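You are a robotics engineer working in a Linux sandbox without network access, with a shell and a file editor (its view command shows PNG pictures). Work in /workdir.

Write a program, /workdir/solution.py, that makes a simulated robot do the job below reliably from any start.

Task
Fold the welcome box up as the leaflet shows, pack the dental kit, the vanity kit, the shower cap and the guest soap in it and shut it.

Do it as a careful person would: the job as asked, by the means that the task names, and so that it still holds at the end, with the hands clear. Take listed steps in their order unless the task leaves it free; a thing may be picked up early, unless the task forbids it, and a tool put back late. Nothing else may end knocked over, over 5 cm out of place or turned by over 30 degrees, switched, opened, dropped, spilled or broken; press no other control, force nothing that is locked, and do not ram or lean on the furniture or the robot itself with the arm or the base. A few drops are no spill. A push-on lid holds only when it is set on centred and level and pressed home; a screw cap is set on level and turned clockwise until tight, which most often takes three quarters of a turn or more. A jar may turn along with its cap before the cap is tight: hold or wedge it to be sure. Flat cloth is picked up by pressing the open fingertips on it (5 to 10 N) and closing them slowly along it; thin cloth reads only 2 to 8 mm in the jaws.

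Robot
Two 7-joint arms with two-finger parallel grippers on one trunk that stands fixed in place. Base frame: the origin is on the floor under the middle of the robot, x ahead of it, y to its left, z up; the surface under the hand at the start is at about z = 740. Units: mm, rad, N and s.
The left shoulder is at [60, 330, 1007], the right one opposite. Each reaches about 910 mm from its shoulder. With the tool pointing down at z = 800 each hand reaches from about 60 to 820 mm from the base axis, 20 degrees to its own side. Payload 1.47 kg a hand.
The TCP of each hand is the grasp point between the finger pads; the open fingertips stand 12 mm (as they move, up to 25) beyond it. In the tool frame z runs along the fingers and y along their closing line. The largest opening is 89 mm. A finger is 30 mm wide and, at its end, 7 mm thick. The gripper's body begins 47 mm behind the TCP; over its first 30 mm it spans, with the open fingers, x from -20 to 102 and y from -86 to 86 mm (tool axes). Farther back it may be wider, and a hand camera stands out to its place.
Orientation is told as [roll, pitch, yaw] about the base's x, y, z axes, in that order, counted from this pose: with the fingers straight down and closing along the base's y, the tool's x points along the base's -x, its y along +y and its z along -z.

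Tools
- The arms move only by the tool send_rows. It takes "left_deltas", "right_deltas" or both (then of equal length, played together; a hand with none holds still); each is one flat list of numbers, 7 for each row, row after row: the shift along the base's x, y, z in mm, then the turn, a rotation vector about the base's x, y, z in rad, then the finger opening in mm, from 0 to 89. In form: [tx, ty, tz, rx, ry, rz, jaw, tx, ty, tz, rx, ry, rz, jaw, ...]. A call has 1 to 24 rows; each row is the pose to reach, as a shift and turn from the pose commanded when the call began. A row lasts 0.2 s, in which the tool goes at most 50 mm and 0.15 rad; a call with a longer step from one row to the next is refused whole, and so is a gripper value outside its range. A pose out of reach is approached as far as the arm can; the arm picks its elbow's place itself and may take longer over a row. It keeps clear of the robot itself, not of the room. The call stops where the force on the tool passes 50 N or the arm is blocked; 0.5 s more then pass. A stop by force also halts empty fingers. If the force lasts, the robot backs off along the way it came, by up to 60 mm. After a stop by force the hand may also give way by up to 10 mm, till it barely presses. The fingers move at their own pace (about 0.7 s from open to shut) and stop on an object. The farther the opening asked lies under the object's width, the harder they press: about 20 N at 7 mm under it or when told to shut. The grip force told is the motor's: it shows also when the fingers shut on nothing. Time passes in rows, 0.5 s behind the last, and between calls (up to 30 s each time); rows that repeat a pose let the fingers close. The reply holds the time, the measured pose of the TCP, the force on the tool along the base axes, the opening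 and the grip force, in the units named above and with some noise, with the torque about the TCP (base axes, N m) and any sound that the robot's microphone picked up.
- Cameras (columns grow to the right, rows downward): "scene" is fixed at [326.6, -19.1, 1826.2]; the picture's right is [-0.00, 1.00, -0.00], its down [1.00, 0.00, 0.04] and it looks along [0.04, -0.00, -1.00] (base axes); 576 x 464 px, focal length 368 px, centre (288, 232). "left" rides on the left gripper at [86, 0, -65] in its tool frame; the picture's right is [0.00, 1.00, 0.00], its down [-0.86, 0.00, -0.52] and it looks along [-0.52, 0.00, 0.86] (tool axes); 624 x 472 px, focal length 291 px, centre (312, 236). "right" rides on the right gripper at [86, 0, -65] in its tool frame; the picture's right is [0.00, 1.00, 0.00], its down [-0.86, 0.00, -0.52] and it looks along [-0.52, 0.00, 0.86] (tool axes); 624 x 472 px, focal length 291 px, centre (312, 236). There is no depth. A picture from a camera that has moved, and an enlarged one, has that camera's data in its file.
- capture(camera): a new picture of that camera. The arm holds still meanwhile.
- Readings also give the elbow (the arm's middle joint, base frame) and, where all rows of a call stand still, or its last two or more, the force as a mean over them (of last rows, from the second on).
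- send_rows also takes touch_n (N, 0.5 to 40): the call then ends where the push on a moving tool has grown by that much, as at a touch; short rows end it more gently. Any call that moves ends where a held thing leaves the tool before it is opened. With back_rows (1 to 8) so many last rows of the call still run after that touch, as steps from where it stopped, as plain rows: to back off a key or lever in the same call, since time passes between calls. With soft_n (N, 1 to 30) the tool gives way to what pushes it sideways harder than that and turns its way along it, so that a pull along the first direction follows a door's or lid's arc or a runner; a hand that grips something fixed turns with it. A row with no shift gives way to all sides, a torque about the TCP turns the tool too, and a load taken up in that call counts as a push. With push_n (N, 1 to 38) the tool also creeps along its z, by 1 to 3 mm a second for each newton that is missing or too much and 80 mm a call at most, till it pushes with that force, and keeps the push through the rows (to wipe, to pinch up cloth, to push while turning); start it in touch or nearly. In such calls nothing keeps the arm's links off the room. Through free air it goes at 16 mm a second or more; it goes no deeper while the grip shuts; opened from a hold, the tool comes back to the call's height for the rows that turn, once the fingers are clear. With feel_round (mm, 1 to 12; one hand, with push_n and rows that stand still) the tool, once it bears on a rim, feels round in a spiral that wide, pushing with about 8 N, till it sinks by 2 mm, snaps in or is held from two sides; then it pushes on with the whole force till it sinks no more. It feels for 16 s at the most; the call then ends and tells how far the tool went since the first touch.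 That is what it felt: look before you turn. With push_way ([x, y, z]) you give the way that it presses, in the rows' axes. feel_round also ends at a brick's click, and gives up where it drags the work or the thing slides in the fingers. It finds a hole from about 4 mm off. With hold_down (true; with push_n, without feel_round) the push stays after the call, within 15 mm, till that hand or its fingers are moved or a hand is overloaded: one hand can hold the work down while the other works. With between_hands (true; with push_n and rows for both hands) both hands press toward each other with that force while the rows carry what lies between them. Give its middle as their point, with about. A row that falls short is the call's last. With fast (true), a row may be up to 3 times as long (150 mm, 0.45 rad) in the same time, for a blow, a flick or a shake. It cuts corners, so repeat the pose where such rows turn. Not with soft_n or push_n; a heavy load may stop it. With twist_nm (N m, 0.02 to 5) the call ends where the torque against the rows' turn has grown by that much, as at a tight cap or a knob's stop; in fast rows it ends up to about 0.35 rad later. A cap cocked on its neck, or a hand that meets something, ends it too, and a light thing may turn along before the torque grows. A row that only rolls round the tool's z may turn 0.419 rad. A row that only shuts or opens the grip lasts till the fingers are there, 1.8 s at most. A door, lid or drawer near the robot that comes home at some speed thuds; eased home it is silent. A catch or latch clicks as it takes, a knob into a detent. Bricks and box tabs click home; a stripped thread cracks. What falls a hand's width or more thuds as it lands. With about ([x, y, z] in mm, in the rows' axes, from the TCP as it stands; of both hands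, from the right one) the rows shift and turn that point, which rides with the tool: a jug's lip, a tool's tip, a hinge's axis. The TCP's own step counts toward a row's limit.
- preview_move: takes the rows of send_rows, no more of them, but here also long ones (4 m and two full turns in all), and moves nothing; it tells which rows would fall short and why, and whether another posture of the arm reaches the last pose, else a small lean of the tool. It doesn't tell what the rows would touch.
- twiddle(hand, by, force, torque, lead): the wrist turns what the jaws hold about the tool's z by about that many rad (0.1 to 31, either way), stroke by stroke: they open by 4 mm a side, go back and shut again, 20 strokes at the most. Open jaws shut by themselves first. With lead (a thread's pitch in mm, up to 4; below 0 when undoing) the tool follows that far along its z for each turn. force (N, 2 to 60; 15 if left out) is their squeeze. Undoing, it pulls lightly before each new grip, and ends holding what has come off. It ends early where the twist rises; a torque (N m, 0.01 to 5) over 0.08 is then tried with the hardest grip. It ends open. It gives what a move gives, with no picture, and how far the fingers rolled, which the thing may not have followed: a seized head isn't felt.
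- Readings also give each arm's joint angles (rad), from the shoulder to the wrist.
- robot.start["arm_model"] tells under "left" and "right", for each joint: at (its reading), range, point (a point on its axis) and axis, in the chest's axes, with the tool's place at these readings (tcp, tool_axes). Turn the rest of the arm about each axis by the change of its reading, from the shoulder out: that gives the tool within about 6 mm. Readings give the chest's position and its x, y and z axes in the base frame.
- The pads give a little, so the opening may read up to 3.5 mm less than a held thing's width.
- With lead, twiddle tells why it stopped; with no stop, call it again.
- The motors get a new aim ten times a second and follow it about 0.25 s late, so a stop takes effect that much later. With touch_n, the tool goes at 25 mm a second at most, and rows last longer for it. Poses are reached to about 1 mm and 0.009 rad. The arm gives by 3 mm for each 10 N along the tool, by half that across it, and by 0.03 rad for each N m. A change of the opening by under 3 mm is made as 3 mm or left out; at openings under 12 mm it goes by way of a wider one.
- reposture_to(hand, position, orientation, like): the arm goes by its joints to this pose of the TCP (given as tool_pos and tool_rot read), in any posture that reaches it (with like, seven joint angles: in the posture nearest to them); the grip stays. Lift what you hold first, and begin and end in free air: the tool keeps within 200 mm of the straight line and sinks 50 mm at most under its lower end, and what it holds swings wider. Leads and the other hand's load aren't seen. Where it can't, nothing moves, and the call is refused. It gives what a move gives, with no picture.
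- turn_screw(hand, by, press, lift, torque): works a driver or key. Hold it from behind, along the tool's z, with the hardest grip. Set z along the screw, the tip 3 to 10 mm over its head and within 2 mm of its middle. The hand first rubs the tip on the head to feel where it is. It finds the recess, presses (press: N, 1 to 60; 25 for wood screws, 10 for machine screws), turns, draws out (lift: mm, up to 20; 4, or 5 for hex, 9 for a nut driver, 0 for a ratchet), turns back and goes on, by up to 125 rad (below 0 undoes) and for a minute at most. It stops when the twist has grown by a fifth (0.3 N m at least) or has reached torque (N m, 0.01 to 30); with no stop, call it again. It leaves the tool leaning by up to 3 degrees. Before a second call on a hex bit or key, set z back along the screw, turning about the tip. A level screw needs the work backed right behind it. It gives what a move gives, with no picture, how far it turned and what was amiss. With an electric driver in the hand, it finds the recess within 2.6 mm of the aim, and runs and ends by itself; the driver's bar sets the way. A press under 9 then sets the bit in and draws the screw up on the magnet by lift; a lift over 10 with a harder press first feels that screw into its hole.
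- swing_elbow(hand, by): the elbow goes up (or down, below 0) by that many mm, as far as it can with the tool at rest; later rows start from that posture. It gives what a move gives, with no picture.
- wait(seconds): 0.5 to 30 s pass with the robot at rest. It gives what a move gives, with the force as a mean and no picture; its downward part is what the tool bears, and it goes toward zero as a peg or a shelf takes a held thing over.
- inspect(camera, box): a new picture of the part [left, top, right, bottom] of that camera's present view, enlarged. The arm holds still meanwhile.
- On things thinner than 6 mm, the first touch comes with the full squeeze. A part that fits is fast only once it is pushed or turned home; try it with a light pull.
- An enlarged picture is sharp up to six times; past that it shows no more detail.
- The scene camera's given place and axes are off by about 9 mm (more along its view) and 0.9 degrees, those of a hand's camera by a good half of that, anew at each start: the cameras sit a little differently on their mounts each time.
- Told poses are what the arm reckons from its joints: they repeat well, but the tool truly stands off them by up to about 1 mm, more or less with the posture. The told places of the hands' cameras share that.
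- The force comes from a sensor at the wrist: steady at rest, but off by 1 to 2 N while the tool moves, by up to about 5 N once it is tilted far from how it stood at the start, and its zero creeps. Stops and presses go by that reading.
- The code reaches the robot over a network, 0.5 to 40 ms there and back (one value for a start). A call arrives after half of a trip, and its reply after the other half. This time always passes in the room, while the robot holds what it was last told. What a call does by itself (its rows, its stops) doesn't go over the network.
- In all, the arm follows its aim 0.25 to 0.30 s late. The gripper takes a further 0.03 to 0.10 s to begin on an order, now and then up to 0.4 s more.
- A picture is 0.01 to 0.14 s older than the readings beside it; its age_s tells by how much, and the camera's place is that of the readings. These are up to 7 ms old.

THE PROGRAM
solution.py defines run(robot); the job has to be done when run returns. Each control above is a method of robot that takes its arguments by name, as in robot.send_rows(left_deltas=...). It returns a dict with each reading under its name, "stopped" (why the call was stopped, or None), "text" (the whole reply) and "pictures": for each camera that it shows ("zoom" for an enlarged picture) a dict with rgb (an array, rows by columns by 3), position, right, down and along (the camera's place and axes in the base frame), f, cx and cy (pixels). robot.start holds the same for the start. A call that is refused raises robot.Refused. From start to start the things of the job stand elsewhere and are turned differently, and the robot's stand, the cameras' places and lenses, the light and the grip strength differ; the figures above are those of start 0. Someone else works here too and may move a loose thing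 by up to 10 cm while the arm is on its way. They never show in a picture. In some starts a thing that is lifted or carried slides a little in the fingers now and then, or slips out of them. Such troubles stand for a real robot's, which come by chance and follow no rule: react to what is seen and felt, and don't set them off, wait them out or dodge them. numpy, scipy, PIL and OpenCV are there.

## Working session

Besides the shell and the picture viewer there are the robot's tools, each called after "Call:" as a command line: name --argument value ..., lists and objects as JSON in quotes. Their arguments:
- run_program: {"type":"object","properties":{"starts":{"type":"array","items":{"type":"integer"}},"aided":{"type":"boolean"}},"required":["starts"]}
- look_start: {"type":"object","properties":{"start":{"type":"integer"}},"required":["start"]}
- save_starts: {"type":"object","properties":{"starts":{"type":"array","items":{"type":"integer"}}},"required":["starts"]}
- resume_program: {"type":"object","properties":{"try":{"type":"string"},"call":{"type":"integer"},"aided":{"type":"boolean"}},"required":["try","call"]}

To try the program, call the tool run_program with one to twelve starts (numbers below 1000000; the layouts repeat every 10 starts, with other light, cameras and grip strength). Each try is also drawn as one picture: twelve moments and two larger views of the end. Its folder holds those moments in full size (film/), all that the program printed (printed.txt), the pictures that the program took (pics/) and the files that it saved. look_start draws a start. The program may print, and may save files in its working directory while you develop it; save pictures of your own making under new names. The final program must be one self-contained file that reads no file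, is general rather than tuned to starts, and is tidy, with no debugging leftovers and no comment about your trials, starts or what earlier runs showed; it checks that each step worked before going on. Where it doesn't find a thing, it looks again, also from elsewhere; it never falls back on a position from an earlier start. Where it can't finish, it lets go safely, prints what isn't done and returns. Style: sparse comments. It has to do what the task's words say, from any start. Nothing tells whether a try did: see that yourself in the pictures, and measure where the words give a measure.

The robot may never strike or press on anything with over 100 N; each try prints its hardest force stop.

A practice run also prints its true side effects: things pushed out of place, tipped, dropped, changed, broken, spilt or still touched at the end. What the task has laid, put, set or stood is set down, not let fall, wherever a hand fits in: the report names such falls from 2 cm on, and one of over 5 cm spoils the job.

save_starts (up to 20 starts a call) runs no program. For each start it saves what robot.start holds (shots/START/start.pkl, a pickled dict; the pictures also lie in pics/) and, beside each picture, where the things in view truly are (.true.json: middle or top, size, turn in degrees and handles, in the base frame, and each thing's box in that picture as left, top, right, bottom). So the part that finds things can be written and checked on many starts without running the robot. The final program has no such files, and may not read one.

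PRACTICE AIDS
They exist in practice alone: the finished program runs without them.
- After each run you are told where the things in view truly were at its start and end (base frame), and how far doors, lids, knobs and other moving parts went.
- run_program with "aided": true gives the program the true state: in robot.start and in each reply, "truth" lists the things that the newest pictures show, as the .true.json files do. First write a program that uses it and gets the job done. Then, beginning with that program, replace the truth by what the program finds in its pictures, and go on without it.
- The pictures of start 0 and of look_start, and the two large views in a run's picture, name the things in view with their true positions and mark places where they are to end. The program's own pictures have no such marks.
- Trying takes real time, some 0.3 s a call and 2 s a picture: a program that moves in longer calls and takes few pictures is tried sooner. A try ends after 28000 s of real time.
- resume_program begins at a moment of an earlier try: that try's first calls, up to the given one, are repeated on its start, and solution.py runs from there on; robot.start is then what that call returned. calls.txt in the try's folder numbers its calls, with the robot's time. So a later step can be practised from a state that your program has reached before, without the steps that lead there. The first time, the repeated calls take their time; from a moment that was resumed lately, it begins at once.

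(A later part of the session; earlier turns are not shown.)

```bash
cd /workdir && cat src/b_vision.py; cat src/c_arms.py
```

```text
# ---------------------------------------------------------------- vision

def sample(image, uv):
    uv = (uv - 0.5).astype(np.float32)
    return cv2.remap(image, uv[..., 0], uv[..., 1], cv2.INTER_LINEAR)


def fill(shape, polygons):
    mask = np.zeros(shape, np.uint8)
    for p in polygons:
        cv2.fillPoly(mask, [np.round((np.clip(p, -3000, 3000) - 0.5) * 16).astype(np.int32)], 1, shift=4)
    return mask


class View:
    """A picture, with the camera's mounting error taken from the shared table of mounts."""

    def __init__(self, picture, camera, mounts):
        self.camera, self.mounts = camera, mounts
        self.rgb = np.asarray(picture['rgb'], np.float32)
        self.shape = self.rgb.shape[:2]
        self.told = Frame(vec(*picture['position']),
                          np.stack([picture[k] for k in ('right', 'down', 'along')], 1))
        self.f, self.centre = picture['f'], vec(picture['cx'], picture['cy'])
        self.hidden = np.zeros(self.shape, np.uint8)
        r, g, b = cv2.split(cv2.GaussianBlur(self.rgb, (0, 0), 0.8))
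        self.teal = (g + b) / 2 - r
        self.is_card = ((np.minimum(g, b) - r) / (r + g + b + 25) > 0.085).astype(np.uint8)

    def mount(self, state):
        return [(state or {}).get((self.camera, i), self.mounts[self.camera, i]) for i in range(8)]

    def frame(self, state=None):
        m = self.mount(state)
        return Frame(self.told.point(*m[:3]), self.told.R @ rot(m[3:6]))

    def project(self, points, state=None):
        p = self.frame(state).local(points)
        p = p[..., :2] / np.maximum(p[..., 2:], 5)
        zoom, bulge = self.mount(state)[6:]
        radius = np.minimum((p ** 2).sum(-1, keepdims=True), 2)
        return self.centre + self.f * p * (1 + (zoom + bulge * radius) / 100)

    def silhouette(self, faces, state=None):
        return fill(self.shape, [self.project(face, state) for face in faces])

    def hide(self, solids):
        ahead = [s for s in solids if self.frame().local(s)[:, 2].min() > 5]
        self.hidden |= fill(self.shape, [cv2.convexHull(self.project(s).astype(np.float32))[:, 0]
                                         for s in ahead])

    def tints(self):
        """Log red/green, blue/green and brightness, each against the bare table."""
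        uv = self.project(table_grid(380, 800, -500, 500, 10))
        colours = sample(self.rgb, uv)[sample(1 - self.hidden, uv) > 0]
        total = colours.sum(1)
        grey = (np.abs(colours - total[:, None] / 3).max(1) < 0.06 * total) & (total > 150)
        table = np.median(colours[grey], 0) if grey.any() else vec(125, 117, 107)
        r, g, b = cv2.split(np.log((cv2.GaussianBlur(self.rgb, (0, 0), 0.8) + 4) / (table + 4)))
        return r - g, b - g, g


def rim_weights(faces, spacing=5):
    """Points along all edges, as weights of the corners, and each edge's two ends."""
    rows, ends, first = [], [], 0
    total = sum(len(face) for face in faces)
    for face in faces:
        for i in range(len(face)):
            j = (i + 1) % len(face)
            n = int(np.linalg.norm(face[i] - face[j]) / spacing)
            for t in (np.arange(n) + 0.5) / max(n, 1):
                rows.append(np.zeros(total))
                rows[-1][[first + i, first + j]] = 1 - t, t
                ends.append((first + i, first + j))
        first += len(face)
    return np.array(rows), np.array(ends)


def match_outline(view, image, faces, state, reach, contrast):
    """Where the image steps down across the model's outline, searched within reach mm."""
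    W, ends = rim_weights(faces)
    corners = np.vstack(faces)
    depth = view.frame(state).local(W @ corners)[:, 2]
    uv, at = view.project(W @ corners, state), view.project(corners, state)
    normal = (at[ends[:, 1]] - at[ends[:, 0]])[:, ::-1] * (1, -1)
    normal /= np.linalg.norm(normal, axis=1, keepdims=True) + 1e-9
    mask = view.silhouette(faces, state).astype(np.float32)
    probe = sample(mask, uv[:, None] + normal[:, None] * vec(-5, -2.5, 2.5, 5)[:, None]) > 0.5
    normal[probe[:, 2]] *= -1
    keep = (probe[:, 0] == probe[:, 1]) & (probe[:, 1] != probe[:, 2]) & (probe[:, 2] == probe[:, 3])
    keep &= (depth > 30) & (uv > 6).all(1) & (uv < vec(*view.shape[::-1]) - 6).all(1)
    keep &= sample(view.hidden, uv[:, None])[:, 0] == 0
    if not keep.any():
        return None
    W, uv, normal, scale = W[keep], uv[keep], normal[keep], depth[keep] / view.f
    span = np.clip(reach / scale, 3, 50)
    steps = np.arange(-int(span.max()) - 3, int(span.max()) + 4.0)
    profile = sample(image, uv[:, None] + normal[:, None] * steps[:, None])
    drop = (profile[:, :-4] + profile[:, 1:-3] - profile[:, 3:-1] - profile[:, 4:]) / 2
    steps = steps[2:-2]
    near = np.abs(steps) <= span[:, None]
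    peak = np.zeros_like(near)
    peak[:, 1:-1] = (drop[:, 1:-1] >= drop[:, :-2]) & (drop[:, 1:-1] > drop[:, 2:])
    score = np.where(near & peak, drop * (1 - 0.5 * np.abs(steps) / span[:, None]), 0)
    k, row = np.clip(score.argmax(1), 1, len(steps) - 2), np.arange(len(uv))
    a, b, c = drop[row, k - 1], drop[row, k], drop[row, k + 1]
    found = (score.max(1) > 0) & (b > contrast)
    shift = steps[k] + np.clip(0.5 * (a - c) / np.minimum(a - 2 * b + c, -1e-6), -1, 1)
    return W, uv, normal, scale, shift * scale, found


def fit_outline(pictures, faces_of, state, free, reaches=(14, 8, 5, 3, 2.5)):
    """Adjust the free entries of state (name: spread) to outlines in (view, image, contrast).

    Returns the new state and the share of the visible outline that agrees with it.
    """
    names, prior, state = list(free), dict(state), dict(state)
    spread = vec(*free.values())
    share = 0
    for reach in reaches:
        A, b, total = [], [], 0
        for view, image, contrast in pictures:
            eye = view.frame(state).origin
            match = match_outline(view, image, faces_of(state, eye), state, reach, contrast)
            if match is None:
                continue
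            W, uv, normal, scale, shift, found = match
            total += len(found)
            J = np.zeros((len(uv), len(names)))
            for i, name in enumerate(names):
                if not isinstance(name, tuple) or name[0] == view.camera:
                    moved = {**state, name: state[name] + 0.05}
                    d = view.project(W @ np.vstack(faces_of(moved, eye)), moved) - uv
                    J[:, i] = (d * normal).sum(1) * scale / 0.05
            A.append(J[found])
            b.append(shift[found])
        if sum(map(len, b)) < 8:
            return prior, 0.0
        A, b = np.vstack(A), np.concatenate(b)
        pull = vec(*[prior[n] - state[n] for n in names])
        step = np.zeros(len(names))
        for width in reach * vec(0.8, 0.6, 0.4, 0.3, 0.3):
            w = 0.3 / (1 + ((b - A @ step) / width) ** 2) ** 2
            step = np.linalg.solve((A.T * w) @ A + np.diag(spread ** -2), (A.T * w) @ b + pull / spread ** 2)
        state.update({n: state[n] + d for n, d in zip(names, step)})
        share = np.sum(np.abs(b - A @ step) < 1.5) / total
    return state, share


def fit_box(views, state, free, **options):
    return fit_outline([(v, v.teal, 12) for v in views], box_faces, state, free, **options)


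def table_grid(x0, x1, y0, y1, step, z=TABLE):
    x, y = np.meshgrid(np.arange(x0, x1, step), np.arange(y0, y1, step), indexing='ij')
    return np.stack([x, y, np.full(x.shape, z)], -1)


def search_box(view, state, yaws):
    """Coarse place of the box, folded as in state, anywhere on the table."""
    step = 5
    uv = view.project(table_grid(50, 1050, -650, 650, step))
    seen = sample(1 - view.hidden, uv) * (2.0 * sample(view.is_card, uv) - 1)
    best = -np.inf, state
    for yaw in yaws:
        guess = {**state, 'yaw': yaw}
        x0, y0 = state['x'] - 320, state['y'] - 320
        mask = view.silhouette(box_faces(guess, view.frame().origin))
        body = sample(mask, view.project(table_grid(x0, x0 + 640, y0, y0 + 640, step)))
        pattern = 2.0 * body - cv2.dilate(body, np.ones((9, 9), np.uint8))
        score = cv2.filter2D(seen.astype(np.float32), -1, pattern, borderType=cv2.BORDER_CONSTANT)
        i, j = np.unravel_index(score.argmax(), score.shape)
        if score[i, j] > best[0]:
            best = score[i, j], {**guess, 'x': 50.0 + i * step, 'y': -650.0 + j * step}
    return best[1]


def mismatch(views, state):
    """Area, in mm^2, over which the model's silhouette and the card in the pictures differ."""
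    area = 0
    for view in views:
        eye = view.frame().origin
        wrong = (view.silhouette(box_faces(state, eye)) ^ view.is_card) & (1 - view.hidden)
        area += cv2.countNonZero(wrong) * (np.linalg.norm(eye - frame_of(state).origin) / view.f) ** 2
    return area


def find_edge(views, box):
    """The table's near edge as (x at y = 0, slope), from views that look back at the robot."""
    xs, slopes = np.arange(220, 470.0), np.arange(-0.12, 0.121, 0.005)
    total = np.zeros((len(slopes), len(xs)))
    for view in views:
        card = view.silhouette(box_faces(box, view.frame().origin))
        clear = 1 - cv2.dilate(view.hidden | card, np.ones((9, 9), np.uint8))
        image = np.log(cv2.GaussianBlur(view.rgb, (0, 0), 1) + 10)
        for i, slope in enumerate(slopes):
            grid = table_grid(xs[0] - 2, xs[-1] + 3, -480, 480, 1)[:, ::8]
            grid[..., 0] += slope * grid[..., 1]
            uv = view.project(grid)
            colour, seen = sample(image, uv), sample(clear, uv)
            step = colour[4:] - colour[:-4]
            step = np.abs(step.mean(2)) + 2 * np.abs(step[..., 0] - step[..., 1])
            seen = seen[4:] * seen[:-4]
            strength = (np.tanh(step / 0.15) * seen).sum(1) / np.maximum(seen.sum(1), 15)
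            total[i] += np.log(strength + 0.08)
    i, j = np.unravel_index(total.argmax(), total.shape)
    return xs[j], slopes[i], np.exp(total[i, j] / len(views)) - 0.08


TINTS = {'vanity kit': (-0.2, -0.2), 'shower cap': (0.31, 0.08), 'guest soap': (0.17, -0.65)}
POSTURES = ((0, 0), (25, 0), (-25, 0), (55, 0), (-55, 0), (90, 0), (0, 35), (0, -35), (0, 90))


@functools.lru_cache(maxsize=4)
def item_likeness(view, name):
    """An image that steps down by about one at the item's outline."""
    red, blue, light = view.tints()
    if name not in TINTS:
        return cv2.morphologyEx(2.5 * light, cv2.MORPH_CLOSE, np.ones((5, 5), np.uint8)).astype(np.float32)
    tint = (red + 1j * blue) / complex(*TINTS[name])
    like = np.clip(np.abs(tint) * 1.6 - 0.3, 0, 1) * np.clip(2 - np.abs(np.angle(tint)) / 0.28, 0, 1)
    return (like * (light > -1.3)).astype(np.float32)


def edge_flux(image, visible):
    """Sums, over any patch, to the length of its outline along which the image drops sharply."""
    slope = np.array(np.gradient(cv2.GaussianBlur(image, (0, 0), 0.7)))
    slope *= visible / np.hypot(np.hypot(*slope), 0.15)
    return -np.gradient(slope[0], axis=0) - np.gradient(slope[1], axis=1)


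def fit_item(views, name, item, free, reaches):
    """A tinted item shows its whole outline, the white one only that of its lit top while it lies flat."""
    top_only = name not in TINTS and abs(item.get('roll', 0)) < 45
    return fit_outline([(view, item_likeness(view, name), 0.25) for view in views],
                       lambda state, eye: item_faces(name, state, top_only), item, free, reaches)


def find_item(view, name, region, z=0.0, least=0.55):
    """Pose of an item lying at height z within (x0, x1, y0, y1), or None.

    The tinted items are told by their colour, the white one by its edges.
    """
    length, width, height = ITEMS[name]
    like = item_likeness(view, name)
    step, rim = 3, 96
    x0, x1, y0, y1 = region
    uv = view.project(table_grid(x0 - rim, x1 + rim, y0 - rim, y1 + rim, step, TABLE + z + height))
    seen, visible = sample(like, uv), sample(1 - view.hidden, uv)
    seen = seen * visible if name in TINTS else edge_flux(seen, cv2.erode(visible, None, iterations=2))
    offsets = table_grid(-rim, rim + 1, -rim, rim + 1, step, 0)
    best = least, None
    for yaw in np.arange(0, 180, 600 / length):
        outside = (np.abs(offsets @ rot((0, 0, yaw)))[..., :2] - (length / 2, width / 2)).max(-1)
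        body, band = np.clip(0.5 - outside / step, 0, 1), (outside > 3) & (outside < 15)
        pattern = body / body.sum() - band / band.sum() if name in TINTS else body * step / (2 * (length + width))
        score = cv2.filter2D(seen, -1, pattern)[rim // step:-rim // step, rim // step:-rim // step]
        i, j = np.unravel_index(score.argmax(), score.shape)
        if score[i, j] > best[0]:
            best = score[i, j], {'x': x0 + i * step, 'y': y0 + j * step, 'yaw': yaw, 'z': z}
    if best[1] is None:
        return None
    item, share = fit_item([view], name, best[1], {'x': 10, 'y': 10, 'yaw': 15}, (10, 7, 4, 3))
    return {**item, 'share': share, 'score': best[0]}



def find_tumbled(views, name, region):
    """Pose of an item that may lean or stand on edge, from several views."""
    found = [(view.frame().origin, find_item(view, name, region, 12, 0.25 if name in TINTS else 0.4)) for view in views]
    found = [(eye, item) for eye, item in found if item]
    if len(found) < 2:
        return None
    rays = [unit(item_frame(name, item).origin - eye) for eye, item in found]
    across = [np.eye(3) - np.outer(ray, ray) for ray in rays]
    x, y, z = np.linalg.solve(sum(across), sum(A @ eye for A, (eye, _) in zip(across, found)))
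    middle = {'x': x, 'y': y, 'z': np.clip(z - TABLE - 9, 0, 60)}
    yaw = max((item for _, item in found), key=lambda item: item['score'])['yaw']
    free = {'x': 10, 'y': 10, 'z': 10, 'yaw': 15, 'pitch': 15, 'roll': 10}
    fits = [fit_item(views, name, {**middle, 'yaw': yaw + turn, 'pitch': pitch, 'roll': roll}, free, (14, 10, 7, 4, 3))
            for turn in (0, 90) for pitch, roll in POSTURES]
    item, share = max(fits, key=lambda fit: fit[1] - item_tilt(name, fit[0]) / 2000)
    return {**item, 'share': share} if share > 0.4 else None

# ---------------------------------------------------------------- arms

def split_turn(hand, Q):
    """Tilt of the tool from the vertical (a rotation vector) and its roll."""
    axis = np.cross(-UP, Q[:, 2])
    tilt = unit(axis) * np.degrees(np.arctan2(np.linalg.norm(axis), -Q[2, 2]))
    x = rot(-tilt) @ Q[:, 0]
    return tilt, wrap(np.degrees(np.arctan2(-SIGN[hand] * x[1], x[0])) + 40) - 40


def join_turn(hand, tilt, roll):
    return rot(tilt) @ axes(-UP, vec(cos(roll), -SIGN[hand] * sin(roll), 0))


def upright(hand, position, roll, jaw=89):
    return vec(*position), join_turn(hand, np.zeros(3), roll), jaw


def moved(pose, shift=(0, 0, 0), jaw=None):
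    return pose[0] + shift, pose[1], pose[2] if jaw is None else jaw


def rows_between(hand, start, goal, step=45, least=1):
    (tilt0, roll0), (tilt1, roll1) = split_turn(hand, start[1]), split_turn(hand, goal[1])
    turn = np.hypot(np.linalg.norm(tilt1 - tilt0), roll1 - roll0)
    n = int(np.ceil(max(least, np.linalg.norm(goal[0] - start[0]) / step, turn / 7.8)))
    while True:
        rows = [(start[0] + (goal[0] - start[0]) * t,
                 join_turn(hand, tilt0 + (tilt1 - tilt0) * t, roll0 + (roll1 - roll0) * t), goal[2])
                for t in np.arange(1, n + 1) / n]
        if all(np.linalg.norm(rotvec(b[1] @ a[1].T)) < 0.148 for a, b in zip([start] + rows, rows)):
            return rows
        n += 1


def corners(xs, ys, zs):
    return np.array([(x, y, z) for x in xs for y in ys for z in zs], float)


def arm_solids(tool, jaw, elbow):
    """Convex pieces that enclose an arm, for masking it out of pictures."""
    tip = tip_length(jaw)
    solids = [np.vstack([corners((-17, 17), s * vec(jaw / 2 - 2, jaw / 2 + 14), [tip + 2]),
                         corners((-17, 17), s * vec(jaw / 2 - 2, jaw / 2 + 34), [tip - 62])]) for s in (-1, 1)]
    solids.append(corners((-22, 22), (-jaw / 2 - 40, jaw / 2 + 40), (tip - 58, -75)))
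    solids += [corners((-42, 42), (-55, 55), (-75, -170)), corners((20, 105), (-22, 22), (-45, -130)),
               corners((-60, 60), (-60, 60), (-170, -310))]
    ball = corners(*[(-70, 70)] * 3)
    return [tool.world(s) for s in solids] + [np.vstack([ball + tool.point(0, 0, -280), ball + elbow])]


class Arms:
    """Both arms. A pose is (TCP, tool axes, opening)."""

    def __init__(self, robot):
        self.robot, self.reply = robot, dict(robot.start)
        self.goal = {hand: (*self.pose(hand), min(self.width(hand), 89)) for hand in SIGN}
        self.clicks = 0

    def call(self, control, **arguments):
        try:
            reply = getattr(self.robot, control)(**arguments)
        except self.robot.Refused as refusal:
            raise Trouble(f'the robot refused a call ({refusal})')
        self.reply.update(reply)
        self.clicks += str(reply.get('heard')).count('click')
        return reply

    def pose(self, hand):
        turn = Rotation.from_euler('xyz', self.reply[f'{hand}_tool_rot']).as_matrix()
        return vec(*self.reply[f'{hand}_tool_pos']), turn @ np.diag([-1, 1, -1])

    def width(self, hand):
        return max(float(self.reply[f'{hand}_gripper_width']), 0)

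    def solids(self, hand):
        return arm_solids(Frame(*self.pose(hand)), self.width(hand), vec(*self.reply[f'{hand}_elbow']))

    def sync(self, hand):
        self.goal[hand] = (*self.pose(hand), self.goal[hand][2])

    def wait(self, seconds):
        self.call('wait', seconds=seconds)

    def send(self, rows, **options):
        """One call of up to 24 rows a hand; returns why it ended early, if it did."""
        deltas = {}
        for hand, poses in rows.items():
            P, Q, _ = self.goal[hand]
            deltas[f'{hand}_deltas'] = [float(x) for p, q, jaw in poses
                                        for x in (*(p - P), *rotvec(q @ Q.T), np.clip(jaw, 0, 89))]
        reply = self.call('send_rows', **deltas, **options)
        end = reply['stopped'] or next((key for key in reply if 'reach' in key), '')
        for hand, poses in rows.items():
            self.goal[hand] = poses[-1]
            if end or 'push_n' in options:
                self.sync(hand)
        return end

    def move(self, routes, step=45, least=1, carrying=False, **options):
        """Take each hand through its poses; True if a touch ended the move."""
        paths = {}
        for hand, poses in routes.items():
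            starts = [self.goal[hand]] + poses
            paths[hand] = [row for a, b in zip(starts, poses) for row in rows_between(hand, a, b, step, least)]
        while paths:
            n = min(24, max(map(len, paths.values())))
            end = self.send({hand: (path + path[-1:] * n)[:n] for hand, path in paths.items()}, **options)
            if 'left the tool' in end:
                if carrying:
                    raise Trouble('the grip was lost')
                for hand, path in paths.items():
                    here = self.goal[hand]
                    k = np.argmin([np.linalg.norm(row[0] - here[0]) for row in path[:n]])
                    paths[hand] = rows_between(hand, here, path[k], step) + path[k + 1:]
            elif 'touch_n' in options and 'as much as was asked' in end:
                return True
            elif end:
                raise Trouble(f'a move ended early ({end})')
            else:
                paths = {hand: path[n:] for hand, path in paths.items() if len(path) > n}
        return False

    def go(self, hand, *poses, **options):
        return self.move({hand: list(poses)}, **options)

    def travel(self, goals, height=860, **options):
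        """Up, across and down."""
        routes = {}
        for hand, goal in goals.items():
            here, level = self.goal[hand], max(height, goal[0][2])
            rise, drop = level - here[0][2], level - goal[0][2]
            routes[hand] = ([moved(here, rise * UP)] * bool(rise > 1) + [moved(goal, drop * UP)]
                            + [goal] * bool(drop > 1))
        self.move(routes, **options)

    def grip(self, hand, opening):
        self.go(hand, moved(self.goal[hand], jaw=opening), least=2)
        return self.width(hand)

    def bear_down(self, hand, force, keep=True):
        end = self.send({hand: [self.goal[hand]] * (3 if keep else 5)},
                        push_n=force, push_way=[0, 0, -1], hold_down=keep)
        if end:
            raise Trouble(f'pressing down ended early ({end})')

    def swing_to(self, hand, pose):
        """Go by the joints, into the posture with the elbow over the shoulder."""
        turn = Rotation.from_matrix(pose[1] @ np.diag([-1, 1, -1])).as_euler('xyz')
        self.call('reposture_to', hand=hand, position=pose[0].tolist(), orientation=turn.tolist(),
                  like=[0, 0.2, 0, 2, 0, 1.3, 1.6])
        self.sync(hand)

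    def unwind(self, hand):
        joints = self.reply[f'{hand}_joint angles']
        if max(abs(joints[0]), abs(joints[2])) > 0.6 or abs(joints[4]) > 1.5:
            self.swing_to(hand, self.pose(hand))

    def lift(self, hand, height=70):
        self.go(hand, moved(self.goal[hand], height * UP))
        self.sync(hand)


class Eyes:
    def __init__(self, arms):
        self.arms = arms
        self.mounts = {(camera, i): 0.0 for camera in ('scene', LEFT, RIGHT) for i in range(8)}
        self.overview = None

    def view(self, camera, picture):
        view = View(picture, camera, self.mounts)
        for hand in SIGN:
            view.hide(self.arms.solids(hand)[:3 if hand == camera else None])
        return view

    def capture(self, camera):
        view = self.view(camera, self.arms.call('capture', camera=camera)['pictures'][camera])
        if camera == 'scene':
            self.overview = view
        return view

    def close_up(self, box):
        """The part of the scene camera's view around the box, enlarged."""
        uv = self.overview.project(np.vstack(box_faces(box, self.overview.told.origin)))
        size = vec(*self.overview.shape[::-1])
        half = size * min(((np.ptp(uv, axis=0) / 2 + 22) / size).max(), 0.5)
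        middle = np.clip((uv.min(0) + uv.max(0)) / 2, half, size - half)
        part = [int(x) for x in (*(middle - half), *(middle + half))]
        return self.view('scene', self.arms.call('inspect', camera='scene', box=part)['pictures']['zoom'])
```

Call:
run_program --starts '[]'

```text
refused: 1 to 12 whole numbers below 1000000
```

Call:
resume_program --try "057_start39" --call 204 --aided true

```text
start 39: the program ran to its end; ended at 833 s after 458 calls; force stops 0; side effects: dental kit was let fall 3 cm into its place; picture: runs/058_start39/film.png
truly, at the start (base frame, mm): welcome box middle [545.0, 40.0, 741.0], turned -109.0 degrees; dental kit middle [619.0, -251.0, 749.0], turned 21.0 degrees; welcome box inside top [546.0, 40.0, 742.0], turned -109.0 degrees; vanity kit middle [433.0, -168.0, 749.0], turned -75.0 degrees; shower cap middle [459.0, 390.0, 749.0], turned -52.0 degrees; guest soap middle [541.0, 344.0, 749.0], turned -100.0 degrees; welcome box right side middle [506.0, -76.0, 741.0], turned to 0.0 degrees (shut 90.0, open 0.0); welcome box right front ear middle [414.0, -45.0, 741.0], turned to -0.0 degrees (shut 90.0, open 0.0); welcome box right back ear middle [596.0, -106.0, 741.0], turned to 0.0 degrees (shut 90.0, open 0.0); welcome box front wall middle [454.0, 71.0, 741.0], turned to -0.0 degrees (shut 90.0, open 0.0); welcome box wall top middle [427.0, 80.0, 741.0], turned to -0.0 degrees (shut 90.0, open 0.0); welcome box inner wall middle [401.0, 89.0, 741.0], turned to -0.0 degrees (shut 90.0, open 0.0); welcome box back wall middle [635.0, 9.0, 741.0], turned to -0.0 degrees (shut 90.0, open 0.0); welcome box right lid wing middle [690.0, -128.0, 741.0], turned to 0.0 degrees (shut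 90.0, open 0.0); welcome box left front ear middle [492.0, 186.0, 741.0], turned to -0.0 degrees (shut 90.0, open 0.0); welcome box lid middle [723.0, -20.0, 741.0], turned to 0.0 degrees (shut 90.0, open 0.0)
truly, at the end (base frame, mm): welcome box middle [456.0, 24.0, 741.0], turned -88.0 degrees; dental kit middle [496.0, -50.0, 791.0], turned -88.0 degrees; welcome box inside top [457.0, 24.0, 742.0], turned -88.0 degrees; vanity kit middle [483.0, -298.0, 749.0], turned -77.0 degrees; shower cap middle [459.0, 390.0, 749.0], turned -52.0 degrees; guest soap middle [541.0, 344.0, 749.0], turned -100.0 degrees; welcome box left lid wing middle [608.0, 120.0, 830.0], turned to 95.7 degrees (shut 90.0, open 0.0); welcome box left side middle [453.0, 120.0, 767.0], turned to 89.2 degrees (shut 90.0, open 0.0); welcome box left back ear middle [522.0, 95.0, 767.0], turned to 86.4 degrees (shut 90.0, open 0.0); welcome box right lid wing middle [615.0, -61.0, 830.0], turned to 93.7 degrees (shut 90.0, open 0.0); welcome box right side middle [460.0, -72.0, 767.0], turned to 89.2 degrees (shut 90.0, open 0.0); welcome box right back ear middle [526.0, -42.0, 767.0], turned to 90.1 degrees (shut 90.0, open 0.0); welcome box lid middle [620.0, 30.0, 812.0], turned to -0.6 degrees (shut 90.0, open 0.0); welcome box wall top middle [389.0, 22.0, 793.0], turned to 89.3 degrees (shut 90.0, open 0.0); welcome box lid flap middle [673.0, 32.0, 873.0], turned to 54.2 degrees (shut 90.0, open 0.0); welcome box back wall middle [546.0, 27.0, 757.0], turned to 37.1 degrees (shut 90.0, open 0.0)
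truly, parts that move: welcome box right side turns from 90 (shut) to 0 (open) degrees: 0 at the start, 0 to 89.2 on the way, 89.2 at the end; welcome box right front ear turns from 90 (shut) to 0 (open) degrees: -0 at the start, -0 to -0 on the way, -0 at the end; welcome box right back ear turns from 90 (shut) to 0 (open) degrees: 0 at the start, 0 to 90.3 on the way, 90.1 at the end; welcome box front wall turns from 90 (shut) to 0 (open) degrees: -0 at the start, -0 to 90.4 on the way, 89.5 at the end; welcome box wall top turns from 90 (shut) to 0 (open) degrees: -0 at the start, -0 to 90.2 on the way, 89.3 at the end; welcome box inner wall turns from 90 (shut) to 0 (open) degrees: -0 at the start, -0 to 90.4 on the way, 89.9 at the end; welcome box back wall turns from 90 (shut) to 0 (open) degrees: -0 at the start, -2.8 to 90.5 on the way, 37.1 at the end; welcome box right lid wing turns from 90 (shut) to 0 (open) degrees: 0 at the start, -6 to 158 on the way, 93.7 at the end
DROP dental kit 150 ([161.0, 39.0, 38.0], 'yaw', 1, 'tilt', 23)
Trying to pack the dental kit: TEST drop.
DROP dental kit 110 ([129.0, 39.0, 46.0], 'yaw', 0, 'tilt', 31)
Trying to pack the dental kit: TEST drop.
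DROP dental kit 80 ([77.0, 39.0, 51.0], 'yaw', 0, 'tilt', 33)
Trying to pack the dental kit: TEST drop.
Trying to pack the dental kit: the dental kit could not be picked up.
Trying to pack the dental kit: the dental kit could not be picked up.
Trying to pack the dental kit: the dental kit could not be picked up.
Trying to pack the dental kit: the dental kit could not be picked up.
Not done: pack the dental kit
{'dental kit': ([77.0, 38.0, 51.0], 33), 'vanity kit': ([324.0, 16.0, 9.0], 0), 'shower cap': ([-364.0, 16.0, 9.0], 0), 'guest soap': ([-315.0, 96.0, 9.0], 0)}
```

```bash
cd /workdir && ./lg.sh 58 | cut -c1-200 | head -120; cat tmp/x_drop.py 2>/dev/null | head -5; cat src/z_debug.py
```

```text
===== pack the dental kit
206 340.0 pick/examine |r [618,-250,834] F=[-0.1,-0.8,0.3] w=88.8 top=89 bac=37 fla=54 RS=89 RW=94 RBE=90 LS=89 LW=96 LBE=86
   ITEM dental kit right ([617.59,-250.48,20.47,0.9,1.0],[-1.4,0.5,-0.5,0.0])
208 341.1 pick/take |r [618,-251,828] F=[-0.2,-0.6,0.1] w=54.1 inn=90
209 343.8 pick/take |r [618,-250,772] F=[-0.1,-0.5,0.1] w=54.1 
210 345.7 take/grip |r [618,-250,774] F=[0.2,-0.7,0.1] w=29.7 g=13.3 
211 349.3 pack/carry |r [499,-174,801] F=[0.1,-0.6,-0.1] w=29.7 g=13.4 fro=90
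   OBS [454.2,24.4,-88.2] err [-1.2,1.6,-0.3] 
214 350.6 pack/carry |r [498,-174,843] F=[0.0,-0.7,0.1] w=29.7 g=13.2 
215 351.5 pack/set_down |r [497,-132,843] F=[0.2,-0.8,-0.3] w=29.7 g=13.3 
216 353.1 pack/set_down |r [497,-122,843] F=[-0.2,-0.7,0.1] w=38.0 
217 354.6 wait set_down/wait 
DROP dental kit 150 ([161.0,39.0,38.0],'yaw',1,'tilt',23)
220 355.8 draw_back/grip |r [497,-123,843] F=[-0.2,-0.7,0.1] w=54.1 
221 356.7 let_go/draw_back |r [496,-123,922] F=[-0.2,-0.7,-0.3] w=54.1 
222 358.1 draw_back/stand_back |r [485,-253,962] F=[0.2,-0.8,0.0] w=88.8 
223 359.0 draw_back/stand_back |l [485,254,962] F=[0.2,0.7,-0.3] w=88.3 
   OBS [455.2,24.6,-88.1] err [-0.4,1.5,-0.3] 
227 360.9 pick/examine |r [498,-123,873] F=[-0.2,-0.6,-0.2] w=88.8 
   ITEM dental kit right ([495.48,-131.01,94.81,0.76,0.59],[-2.5,4.0,1.8,23.0])
229 362.2 examine/look_from |r [548,-121,888] F=[-0.3,-0.7,0.3] w=88.8 
231 363.5 examine/look_from |r [447,-125,888] F=[0.2,-0.7,0.4] w=88.8 
   TUMB dental kit ([92.81,-22.74,-0.14,1.0],'tilt',23,'err',[-0.0,2.0,-0.0]) true (-87.0,23) 1.1s
233 365.6 pick/take |r [499,-133,856] F=[0.1,-0.6,0.3] w=54.1 
234 368.3 pick/take |r [499,-133,802] F=[0.0,-0.9,0.4] w=54.1 
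235 370.0 take/grip |r [499,-134,801] F=[-0.1,-1.0,0.3] w=29.7 g=14.0 
236 371.9 lay_flat/carry |r [498,-132,871] F=[0.0,-0.5,0.1] w=29.7 g=13.4 
237 375.2 lay_flat/draw_back |r [499,-134,824] F=[-0.2,-0.8,0.1] w=29.7 g=13.3  STOP row 14 (right hand) touch
238 376.3 draw_back/grip |r [499,-134,824] F=[-0.2,-0.7,0.3] w=46.0 
239 377.3 lay_flat/draw_back |r [498,-102,897] F=[-0.3,-0.9,-0.1] w=46.0 
240 379.4 draw_back/stand_back |r [485,-254,963] F=[-0.5,-0.6,-0.2] w=88.8 
241 381.8 pick/examine |r [498,-133,834] F=[-0.1,-0.6,0.2] w=88.8 
   ITEM dental kit right ([496.91,-140.44,94.55,0.67,0.57],[-2.1,2.6,2.6,21.0])
243 383.0 examine/look_from |r [548,-131,848] F=[-0.1,-0.4,0.3] w=88.8 
245 385.0 examine/look_from |r [449,-134,848] F=[-0.3,-0.4,0.0] w=88.8 
   TUMB dental kit ([92.44,-21.11,-0.03,1.0],'tilt',21,'err',[0.0,1.0,-1.0]) true (-88.0,21) 1.2s
247 387.3 pick/take |r [500,-142,854] F=[-0.1,-0.7,0.0] w=53.6 
248 390.0 pick/take |r [500,-142,799] F=[-0.4,-0.6,0.1] w=53.6 
249 391.9 take/grip |r [500,-142,799] F=[-0.5,-0.6,0.2] w=29.7 g=13.4 
250 393.8 lay_flat/carry |r [500,-142,869] F=[-0.5,-0.4,0.0] w=29.7 g=13.3 
251 399.1 lay_flat/draw_back |r [500,-142,777] F=[-0.2,-0.5,0.1] w=29.7 g=13.6 
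252 400.4 lay_flat/draw_back |r [500,-142,771] F=[-0.2,-0.4,0.6] w=29.7 g=13.3  STOP row 3 (right hand) touch
253 401.6 draw_back/grip |r [500,-142,771] F=[-0.1,-0.6,0.3] w=46.0 
254 402.5 lay_flat/draw_back |r [498,-113,846] F=[0.2,-0.7,0.1] w=46.0 
255 404.8 draw_back/stand_back |r [486,-254,961] F=[-0.1,-0.4,0.0] w=88.3 
256 406.5 pick/examine |r [500,-142,832] F=[-0.3,-0.6,-0.2] w=88.3 
   ITEM dental kit right ([500.56,-149.59,92.5,0.93,1.0],[0.6,1.4,0.5,0.0])
258 407.6 pick/take |r [501,-150,827] F=[-0.4,-0.5,0.2] w=53.6 
259 410.4 pick/take |r [501,-150,772] F=[-0.2,-0.7,0.1] w=53.6 
260 412.2 take/grip |r [501,-150,772] F=[-0.1,-0.6,0.2] w=29.7 g=13.4 
261 413.2 pack/carry |r [500,-174,800] F=[-0.3,-0.3,-0.2] w=29.7 g=13.6 
   OBS [454.1,25.8,-88.1] err [-2.3,1.8,-0.3] 
264 414.5 pack/carry |r [499,-173,842] F=[-0.3,-0.7,-0.5] w=29.7 g=13.8 
265 415.6 pack/set_down |r [497,-91,842] F=[-0.2,-0.8,-0.1] w=29.7 g=14.0 
266 417.2 pack/set_down |r [496,-80,842] F=[-0.2,-0.7,0.4] w=38.0 
267 418.7 wait set_down/wait 
DROP dental kit 110 ([129.0,39.0,46.0],'yaw',0,'tilt',31)
270 419.9 draw_back/grip |r [496,-81,842] F=[-0.2,-0.8,0.3] w=54.1 
271 420.8 let_go/draw_back |r [496,-81,922] F=[-0.2,-0.8,0.0] w=53.6 
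272 422.4 draw_back/stand_back |r [484,-253,962] F=[-0.4,-0.9,-0.1] w=88.8 
273 423.1 draw_back/stand_back |l [484,254,961] F=[0.4,0.5,-0.1] w=88.3 
   OBS [455.8,25.6,-88.0] err [-0.6,1.6,-0.2] 
277 426.0 pick/examine |r [496,-81,873] F=[-0.1,-0.8,0.3] w=88.8 
   ITEM dental kit right ([494.16,-95.07,94.67,0.65,0.56],[-2.8,6.9,2.7,31.0])
279 428.1 examine/look_from |r [546,-78,888] F=[-0.1,-0.6,0.2] w=88.8 
281 429.4 examine/look_from |r [446,-82,888] F=[-0.3,-0.6,0.4] w=88.8 
   TUMB dental kit ([92.06,-30.76,-0.09,1.0],'tilt',31,'err',[1.0,1.0,0.0]) true (-88.0,31) 1.1s
283 431.5 pick/take |r [498,-100,864] F=[-0.6,-0.4,0.3] w=53.6 
284 434.2 pick/take |r [497,-100,809] F=[-0.3,-0.6,0.2] w=53.6 
285 436.1 take/grip |r [498,-100,810] F=[-0.3,-0.8,0.3] w=29.7 g=13.4 
286 438.2 lay_flat/carry |r [501,-149,880] F=[-0.3,-0.3,0.2] w=29.7 g=13.9 
287 443.6 lay_flat/draw_back |r [501,-149,784] F=[-0.4,-0.4,0.3] w=29.7 g=13.3 
288 445.2 lay_flat/draw_back |r [500,-149,770] F=[-0.4,-0.7,0.9] w=29.7 g=13.3  STOP row 5 (right hand) touch
289 446.4 draw_back/grip |r [500,-149,770] F=[-0.5,-0.6,0.3] w=46.0 
290 447.3 lay_flat/draw_back |r [498,-109,838] F=[-0.3,-0.7,0.3] w=46.0 
291 449.9 draw_back/stand_back |r [487,-253,961] F=[-0.2,-1.2,-0.3] w=88.8 
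292 451.4 pick/examine |r [501,-148,833] F=[-0.6,-0.5,0.3] w=88.8 
   ITEM dental kit right ([500.49,-161.02,91.78,0.92,1.0],[-0.5,1.0,-0.2,0.0])
294 452.5 pick/take |r [501,-160,828] F=[-0.2,-0.5,0.2] w=54.1 
295 455.2 pick/take |r [501,-160,772] F=[-0.4,-0.7,0.2] w=54.1 
296 457.1 take/grip |r [502,-161,772] F=[-0.2,-0.6,0.4] w=29.7 g=12.8 
297 458.9 pack/carry |r [502,-173,801] F=[-0.1,-0.7,-0.2] w=29.7 g=13.0 
   OBS [454.4,25.8,-88.1] err [-1.8,1.6,-0.1] 
300 460.1 pack/carry |r [500,-173,843] F=[-0.3,-0.6,0.0] w=29.7 g=12.8 
301 461.5 pack/set_down |r [496,-60,842] F=[-0.3,-1.3,-0.2] w=29.7 g=13.6 
302 463.0 pack/set_down |r [496,-50,843] F=[-0.1,-0.9,0.3] w=38.0 
303 464.5 wait set_down/wait 
DROP dental kit 80 ([77.0,39.0,51.0],'yaw',0,'tilt',33)
306 465.9 draw_back/grip |r [496,-50,843] F=[-0.3,-0.9,0.3] w=54.1 
307 466.9 let_go/draw_back |r [496,-51,922] F=[-0.2,-0.9,0.0] w=54.1 
308 468.8 draw_back/stand_back |r [484,-254,962] F=[-0.5,-1.0,0.6] w=88.8 
309 469.6 draw_back/stand_back |l [484,254,962] F=[0.2,0.7,0.1] w=88.3 
   OBS [455.5,25.6,-88.0] err [-0.9,1.5,-0.2] 
313 471.8 pick/examine |r [497,-49,873] F=[-0.3,-0.8,0.0] w=88.8 
   ITEM dental kit right None
315 473.1 examine/look_from |r [547,-48,889] F=[-0.1,-0.7,0.2] w=88.8 
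317 474.3 examine/look_from |r [446,-52,888] F=[-0.4,-1.6,0.3] w=88.8 
   TUMB dental kit None true (-88.0,33) 1.1s
319 477.4 locate/stand_back |r [486,-254,962] F=[-0.2,-0.9,0.2] w=88.8 |l [486,254,962] F=[0.5,0.6,0.0] w=88.3 
   ITEM dental kit scene ([499.33,-55.9,94.58,0.89,0.74],[3.3,-5.9,2.6,33.0])
321 479.4 pick/examine |r [499,-55,873] F=[-0.8,-0.9,0.2] w=88.8 
   ITEM dental kit right None
323 480.6 examine/look_from |r [550,-52,889] F=[-0.3,-0.8,0.3] w=88.8 
325 481.8 examine/look_from |r [450,-60,888] F=[-0.2,-0.6,0.2] w=88.8 
   TUMB dental kit None true (-88.0,33) 1.2s
327 484.9 locate/stand_back |r [486,-254,962] F=[-0.2,-1.2,0.4] w=88.8 |l [486,254,962] F=[0.3,0.4,-0.2] w=88.3 
   ITEM dental kit scene ([499.43,-56.01,94.59,0.89,0.73],[3.4,-6.0,2.6,33.0])
329 487.5 pick/examine |r [501,-57,874] F=[-0.2,-0.9,0.5] w=88.8 
   ITEM dental kit right None
331 489.6 examine/look_from |r [549,-52,889] F=[-0.1,-0.8,0.5] w=88.8 
333 490.9 examine/look_from |r [450,-60,889] F=[0.1,-0.9,0.3] w=88.8 
   TUMB dental kit None true (-88.0,33) 1.1s
335 494.7 locate/stand_back |r [486,-253,963] F=[-0.2,-1.1,0.2] w=88.8 |l [486,254,961] F=[0.4,0.6,-0.2] w=88.3 
   ITEM dental kit scene ([499.48,-55.99,94.6,0.88,0.7],[3.5,-6.0,2.6,33.0])
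337 496.7 pick/examine |r [500,-54,874] F=[-0.1,-0.5,0.4] w=88.8 
   ITEM dental kit right None
339 498.8 examine/look_from |r [549,-51,890] F=[-0.3,-0.9,0.6] w=88.8 
341 500.7 examine/look_from |r [450,-60,889] F=[0.0,-0.8,0.8] w=88.8 
   TUMB dental kit None true (-88.0,33) 1.1s
343 503.8 locate/stand_back |r [486,-254,962] F=[-0.3,-0.7,0.2] w=88.8 |l [486,254,961] F=[0.5,0.5,-0.5] w=88.3 

def run(robot):
    job=Job(robot); NC[0]=RESUME['call']; job.box,job.items,job.edge,job.edge_slope,job.holder=RESUME['job']; job.eyes.mounts.update(RESUME['mounts'])
    job.arms.goal={h:(np.array(p),np.array(q),j) for h,(p,q,j) in RESUME['goal'].items()}; job.eyes.capture('scene')
    _sd=Job.set_down; plan={k:list(v) for k,v in DROPS.items()}

# ======== DEV ONLY ========
import pickle, traceback
RESUME = None
TRIES = 1
STOP_AFTER = None
SHORT = {'front':'front wall','top':'wall top','inner':'inner wall','back':'back wall','flap':'lid flap','left wing':'left lid wing','right wing':'right lid wing'}
PIV={'left side':(-96,0),'right side':(96,0),'front wall':(0,-69.5),'back wall':(0,69.5),'welcome box':(0,0)}
LOG=open('log.txt','w'); JL=open('joints.txt','w'); NC=[0]; TR={}; LAST={}
def log(*a): print(*a,file=LOG); LOG.flush()
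def ab(k): return ''.join(w[0] for w in k.split()).upper() if ' ' in k else k[:3]
def true_angles(t): return {k:t[SHORT.get(k,k)]['now'] for k in FLAT if SHORT.get(k,k) in t}
def true_pose(t):
    ks=[k for k in PIV if k in t]
    if len(ks)<2: return None
    A=np.array([PIV[k] for k in ks],float);W=np.array([t[k].get('pivot',t[k]['centre'])[:2] for k in ks]); a=A-A.mean(0); w=W-W.mean(0)
    yaw=np.degrees(np.arctan2((a[:,0]*w[:,1]-a[:,1]*w[:,0]).sum(),(a*w).sum()))
    return (*(W.mean(0)-rot((0,0,yaw))[:2,:2]@A.mean(0)),yaw)
_call=Arms.call
def call(self,control,**kw):
    r=_call(self,control,**kw); NC[0]+=1
    t={x['name'].replace('welcome box ',''):x for x in r.get('truth',[])}; TR.update(t)
    who=[f.name for f in traceback.extract_stack() if f.name not in('call','send','move','go','travel','run','attempt','<module>','<lambda>','wrapper','dev_run','_run_code','_run_module_as_main')][-2:]
    o=f"{NC[0]} {self.reply['clock']:.1f} {control[:4]} {'/'.join(who)}"
    for h in SIGN:
        if h+'_deltas' in kw: o+=f" |{h[0]} {np.round(r[h+'_tool_pos']).astype(int).tolist()} F={np.round(r[h+'_contact_force'],1).tolist()} w={r[h+'_gripper_width']}"+(f" g={r[h+'_gripper_force']}" if r[h+'_gripper_force']>2 else '')
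    if control in('send_rows','wait'):
        A={k:round(v) for k,v in true_angles(t).items()}; o+=' '+' '.join(f'{ab(k)}={v}' for k,v in A.items() if abs(v-LAST.get(k,0))>=2)
        LAST.update({k:v for k,v in A.items() if abs(v-LAST.get(k,0))>=2})
    for k in r:
        if 'reach' in k or 'heard' in k: o+=f' NOTE {k[:5]} {r[k]}'
    if r.get('stopped'): o+=' STOP '+r['stopped'][:110]
    log(o)
    if control in('send_rows','reposture_to'): print(NC[0],who[-1],*[h[0]+str(np.round(r[h+'_joint angles'],1).tolist()) for h in SIGN if h+'_deltas' in kw or kw.get('hand')==h],file=JL); JL.flush()
    return r
Arms.call=call
_obs=Job.observe; OBS=[]
def observe(self,*hands,folds=()):
    before=dict(self.box); TR.clear(); n0=NC[0]
    try: box=_obs(self,*hands,folds=folds)
    finally: OBS.append(dict(n0=n0,n1=NC[0],before=before,after=dict(self.box),folds=folds,truth=dict(TR),hands=hands,solids={h:self.arms.solids(h) for h in SIGN},mounts=dict(self.eyes.mounts))); pickle.dump(OBS,open('obs.pkl','wb'))
    p=true_pose(TR); A=true_angles(TR)
    log('   OBS',np.round([box['x'],box['y'],box['yaw']],1).tolist(),'err',p and np.round([box['x']-p[0],box['y']-p[1],wrap(box['yaw']-p[2])],1).tolist(),' '.join(f"{ab(k)}={box[k]:.0f}/{A.get(k,np.nan):.0f}" for k in FLAT if k in folds or abs(box[k]-A.get(k,box[k]))>6))
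    return box
Job.observe=observe
_find=find_item
def find_item(view,name,region,z=0.0,least=0.55):
    f=_find(view,name,region,z,least); t=TR.get(name)
    if z==12: return f
    log('   ITEM',name,view.camera,f and (np.round([f['x'],f['y'],f['yaw'],f['score'],f['share']],2).tolist(), t and np.round([f['x']-t['centre'][0],f['y']-t['centre'][1],wrap(f['yaw']-t['yaw'],180),t['tilt']],1).tolist()))
    return f
_tum=find_tumbled; TUM=[]
def find_tumbled(views,name,region):
    import time; t0=time.process_time(); f=_tum(views,name,region); t=TR.get(name)
    TUM.append(dict(n=NC[0],name=name,region=region,truth=t,hidden=[v.hidden for v in views],mounts=dict(views[0].mounts),cam=views[0].camera,pics=[dict(rgb=v.rgb.astype(np.uint8),position=v.told.origin,right=v.told.R[:,0],down=v.told.R[:,1],along=v.told.R[:,2],f=v.f,cx=v.centre[0],cy=v.centre[1]) for v in views])); pickle.dump(TUM,open('tum.pkl','wb'))
    log('   TUMB',name,f and (np.round([f['yaw'],f['pitch'],f['roll'],f['share']],2).tolist(),'tilt',round(item_tilt(name,f)),'err',t and (item_frame(name,f).origin-t['centre']).round().tolist()),'true',t and (t['yaw'],t['tilt']),f'{time.process_time()-t0:.1f}s')
    return f
_off=Job.offset_in_hand
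def offset_in_hand(self,hand,name):
    o=_off(self,hand,name); t=TR.get(name); P=self.arms.pose(hand)[0]
    log('   INHAND',name,o.round(1).tolist(),t and ((vec(*t['centre'])-P+UP*(8+tip_length(ITEMS[name][1])-ITEMS[name][2]/2)).round(1).tolist(),t['tilt']))
    return o
Job.offset_in_hand=offset_in_hand
def run(robot):
    job=Job(robot); steps=job.steps(); first=0; SN={}
    if RESUME:
        first=RESUME['step']; NC[0]=RESUME['call']; job.box,job.items,job.edge,job.edge_slope,job.holder=RESUME['job']; job.eyes.mounts.update(RESUME['mounts'])
        job.arms.goal={h:(np.array(p),np.array(q),j) for h,(p,q,j) in RESUME['goal'].items()}; job.eyes.capture('scene')
    for i,(label,step,folds) in list(enumerate(steps))[first:]:
        pl=lambda d:d and {k:float(v) for k,v in d.items()}
        SN[i]=dict(step=i,call=NC[0],job=(pl(job.box),{k:pl(v) for k,v in job.items.items()},job.edge and float(job.edge),float(job.edge_slope),job.holder),mounts=pl(job.eyes.mounts),goal={h:(p.tolist(),q.tolist(),float(j)) for h,(p,q,j) in job.arms.goal.items()})
        pickle.dump(SN,open('snaps.pkl','wb')); log('=====',i,label,'call',NC[0])
        if not job.attempt(label,step,folds,TRIES): print('Not done:',label); break
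        if STOP_AFTER==i: break
    job.eyes.capture('scene'); job.eyes.capture(RIGHT); job.eyes.capture(LEFT)
    print('end',{ab(k):round(v) for k,v in true_angles(TR).items()})
    log('END',{ab(k):round(v) for k,v in true_angles(TR).items()},{n:(job.B.local(vec(*TR[n]['centre'])).round().tolist(),TR[n]['tilt']) for n in ITEMS if n in TR})
```

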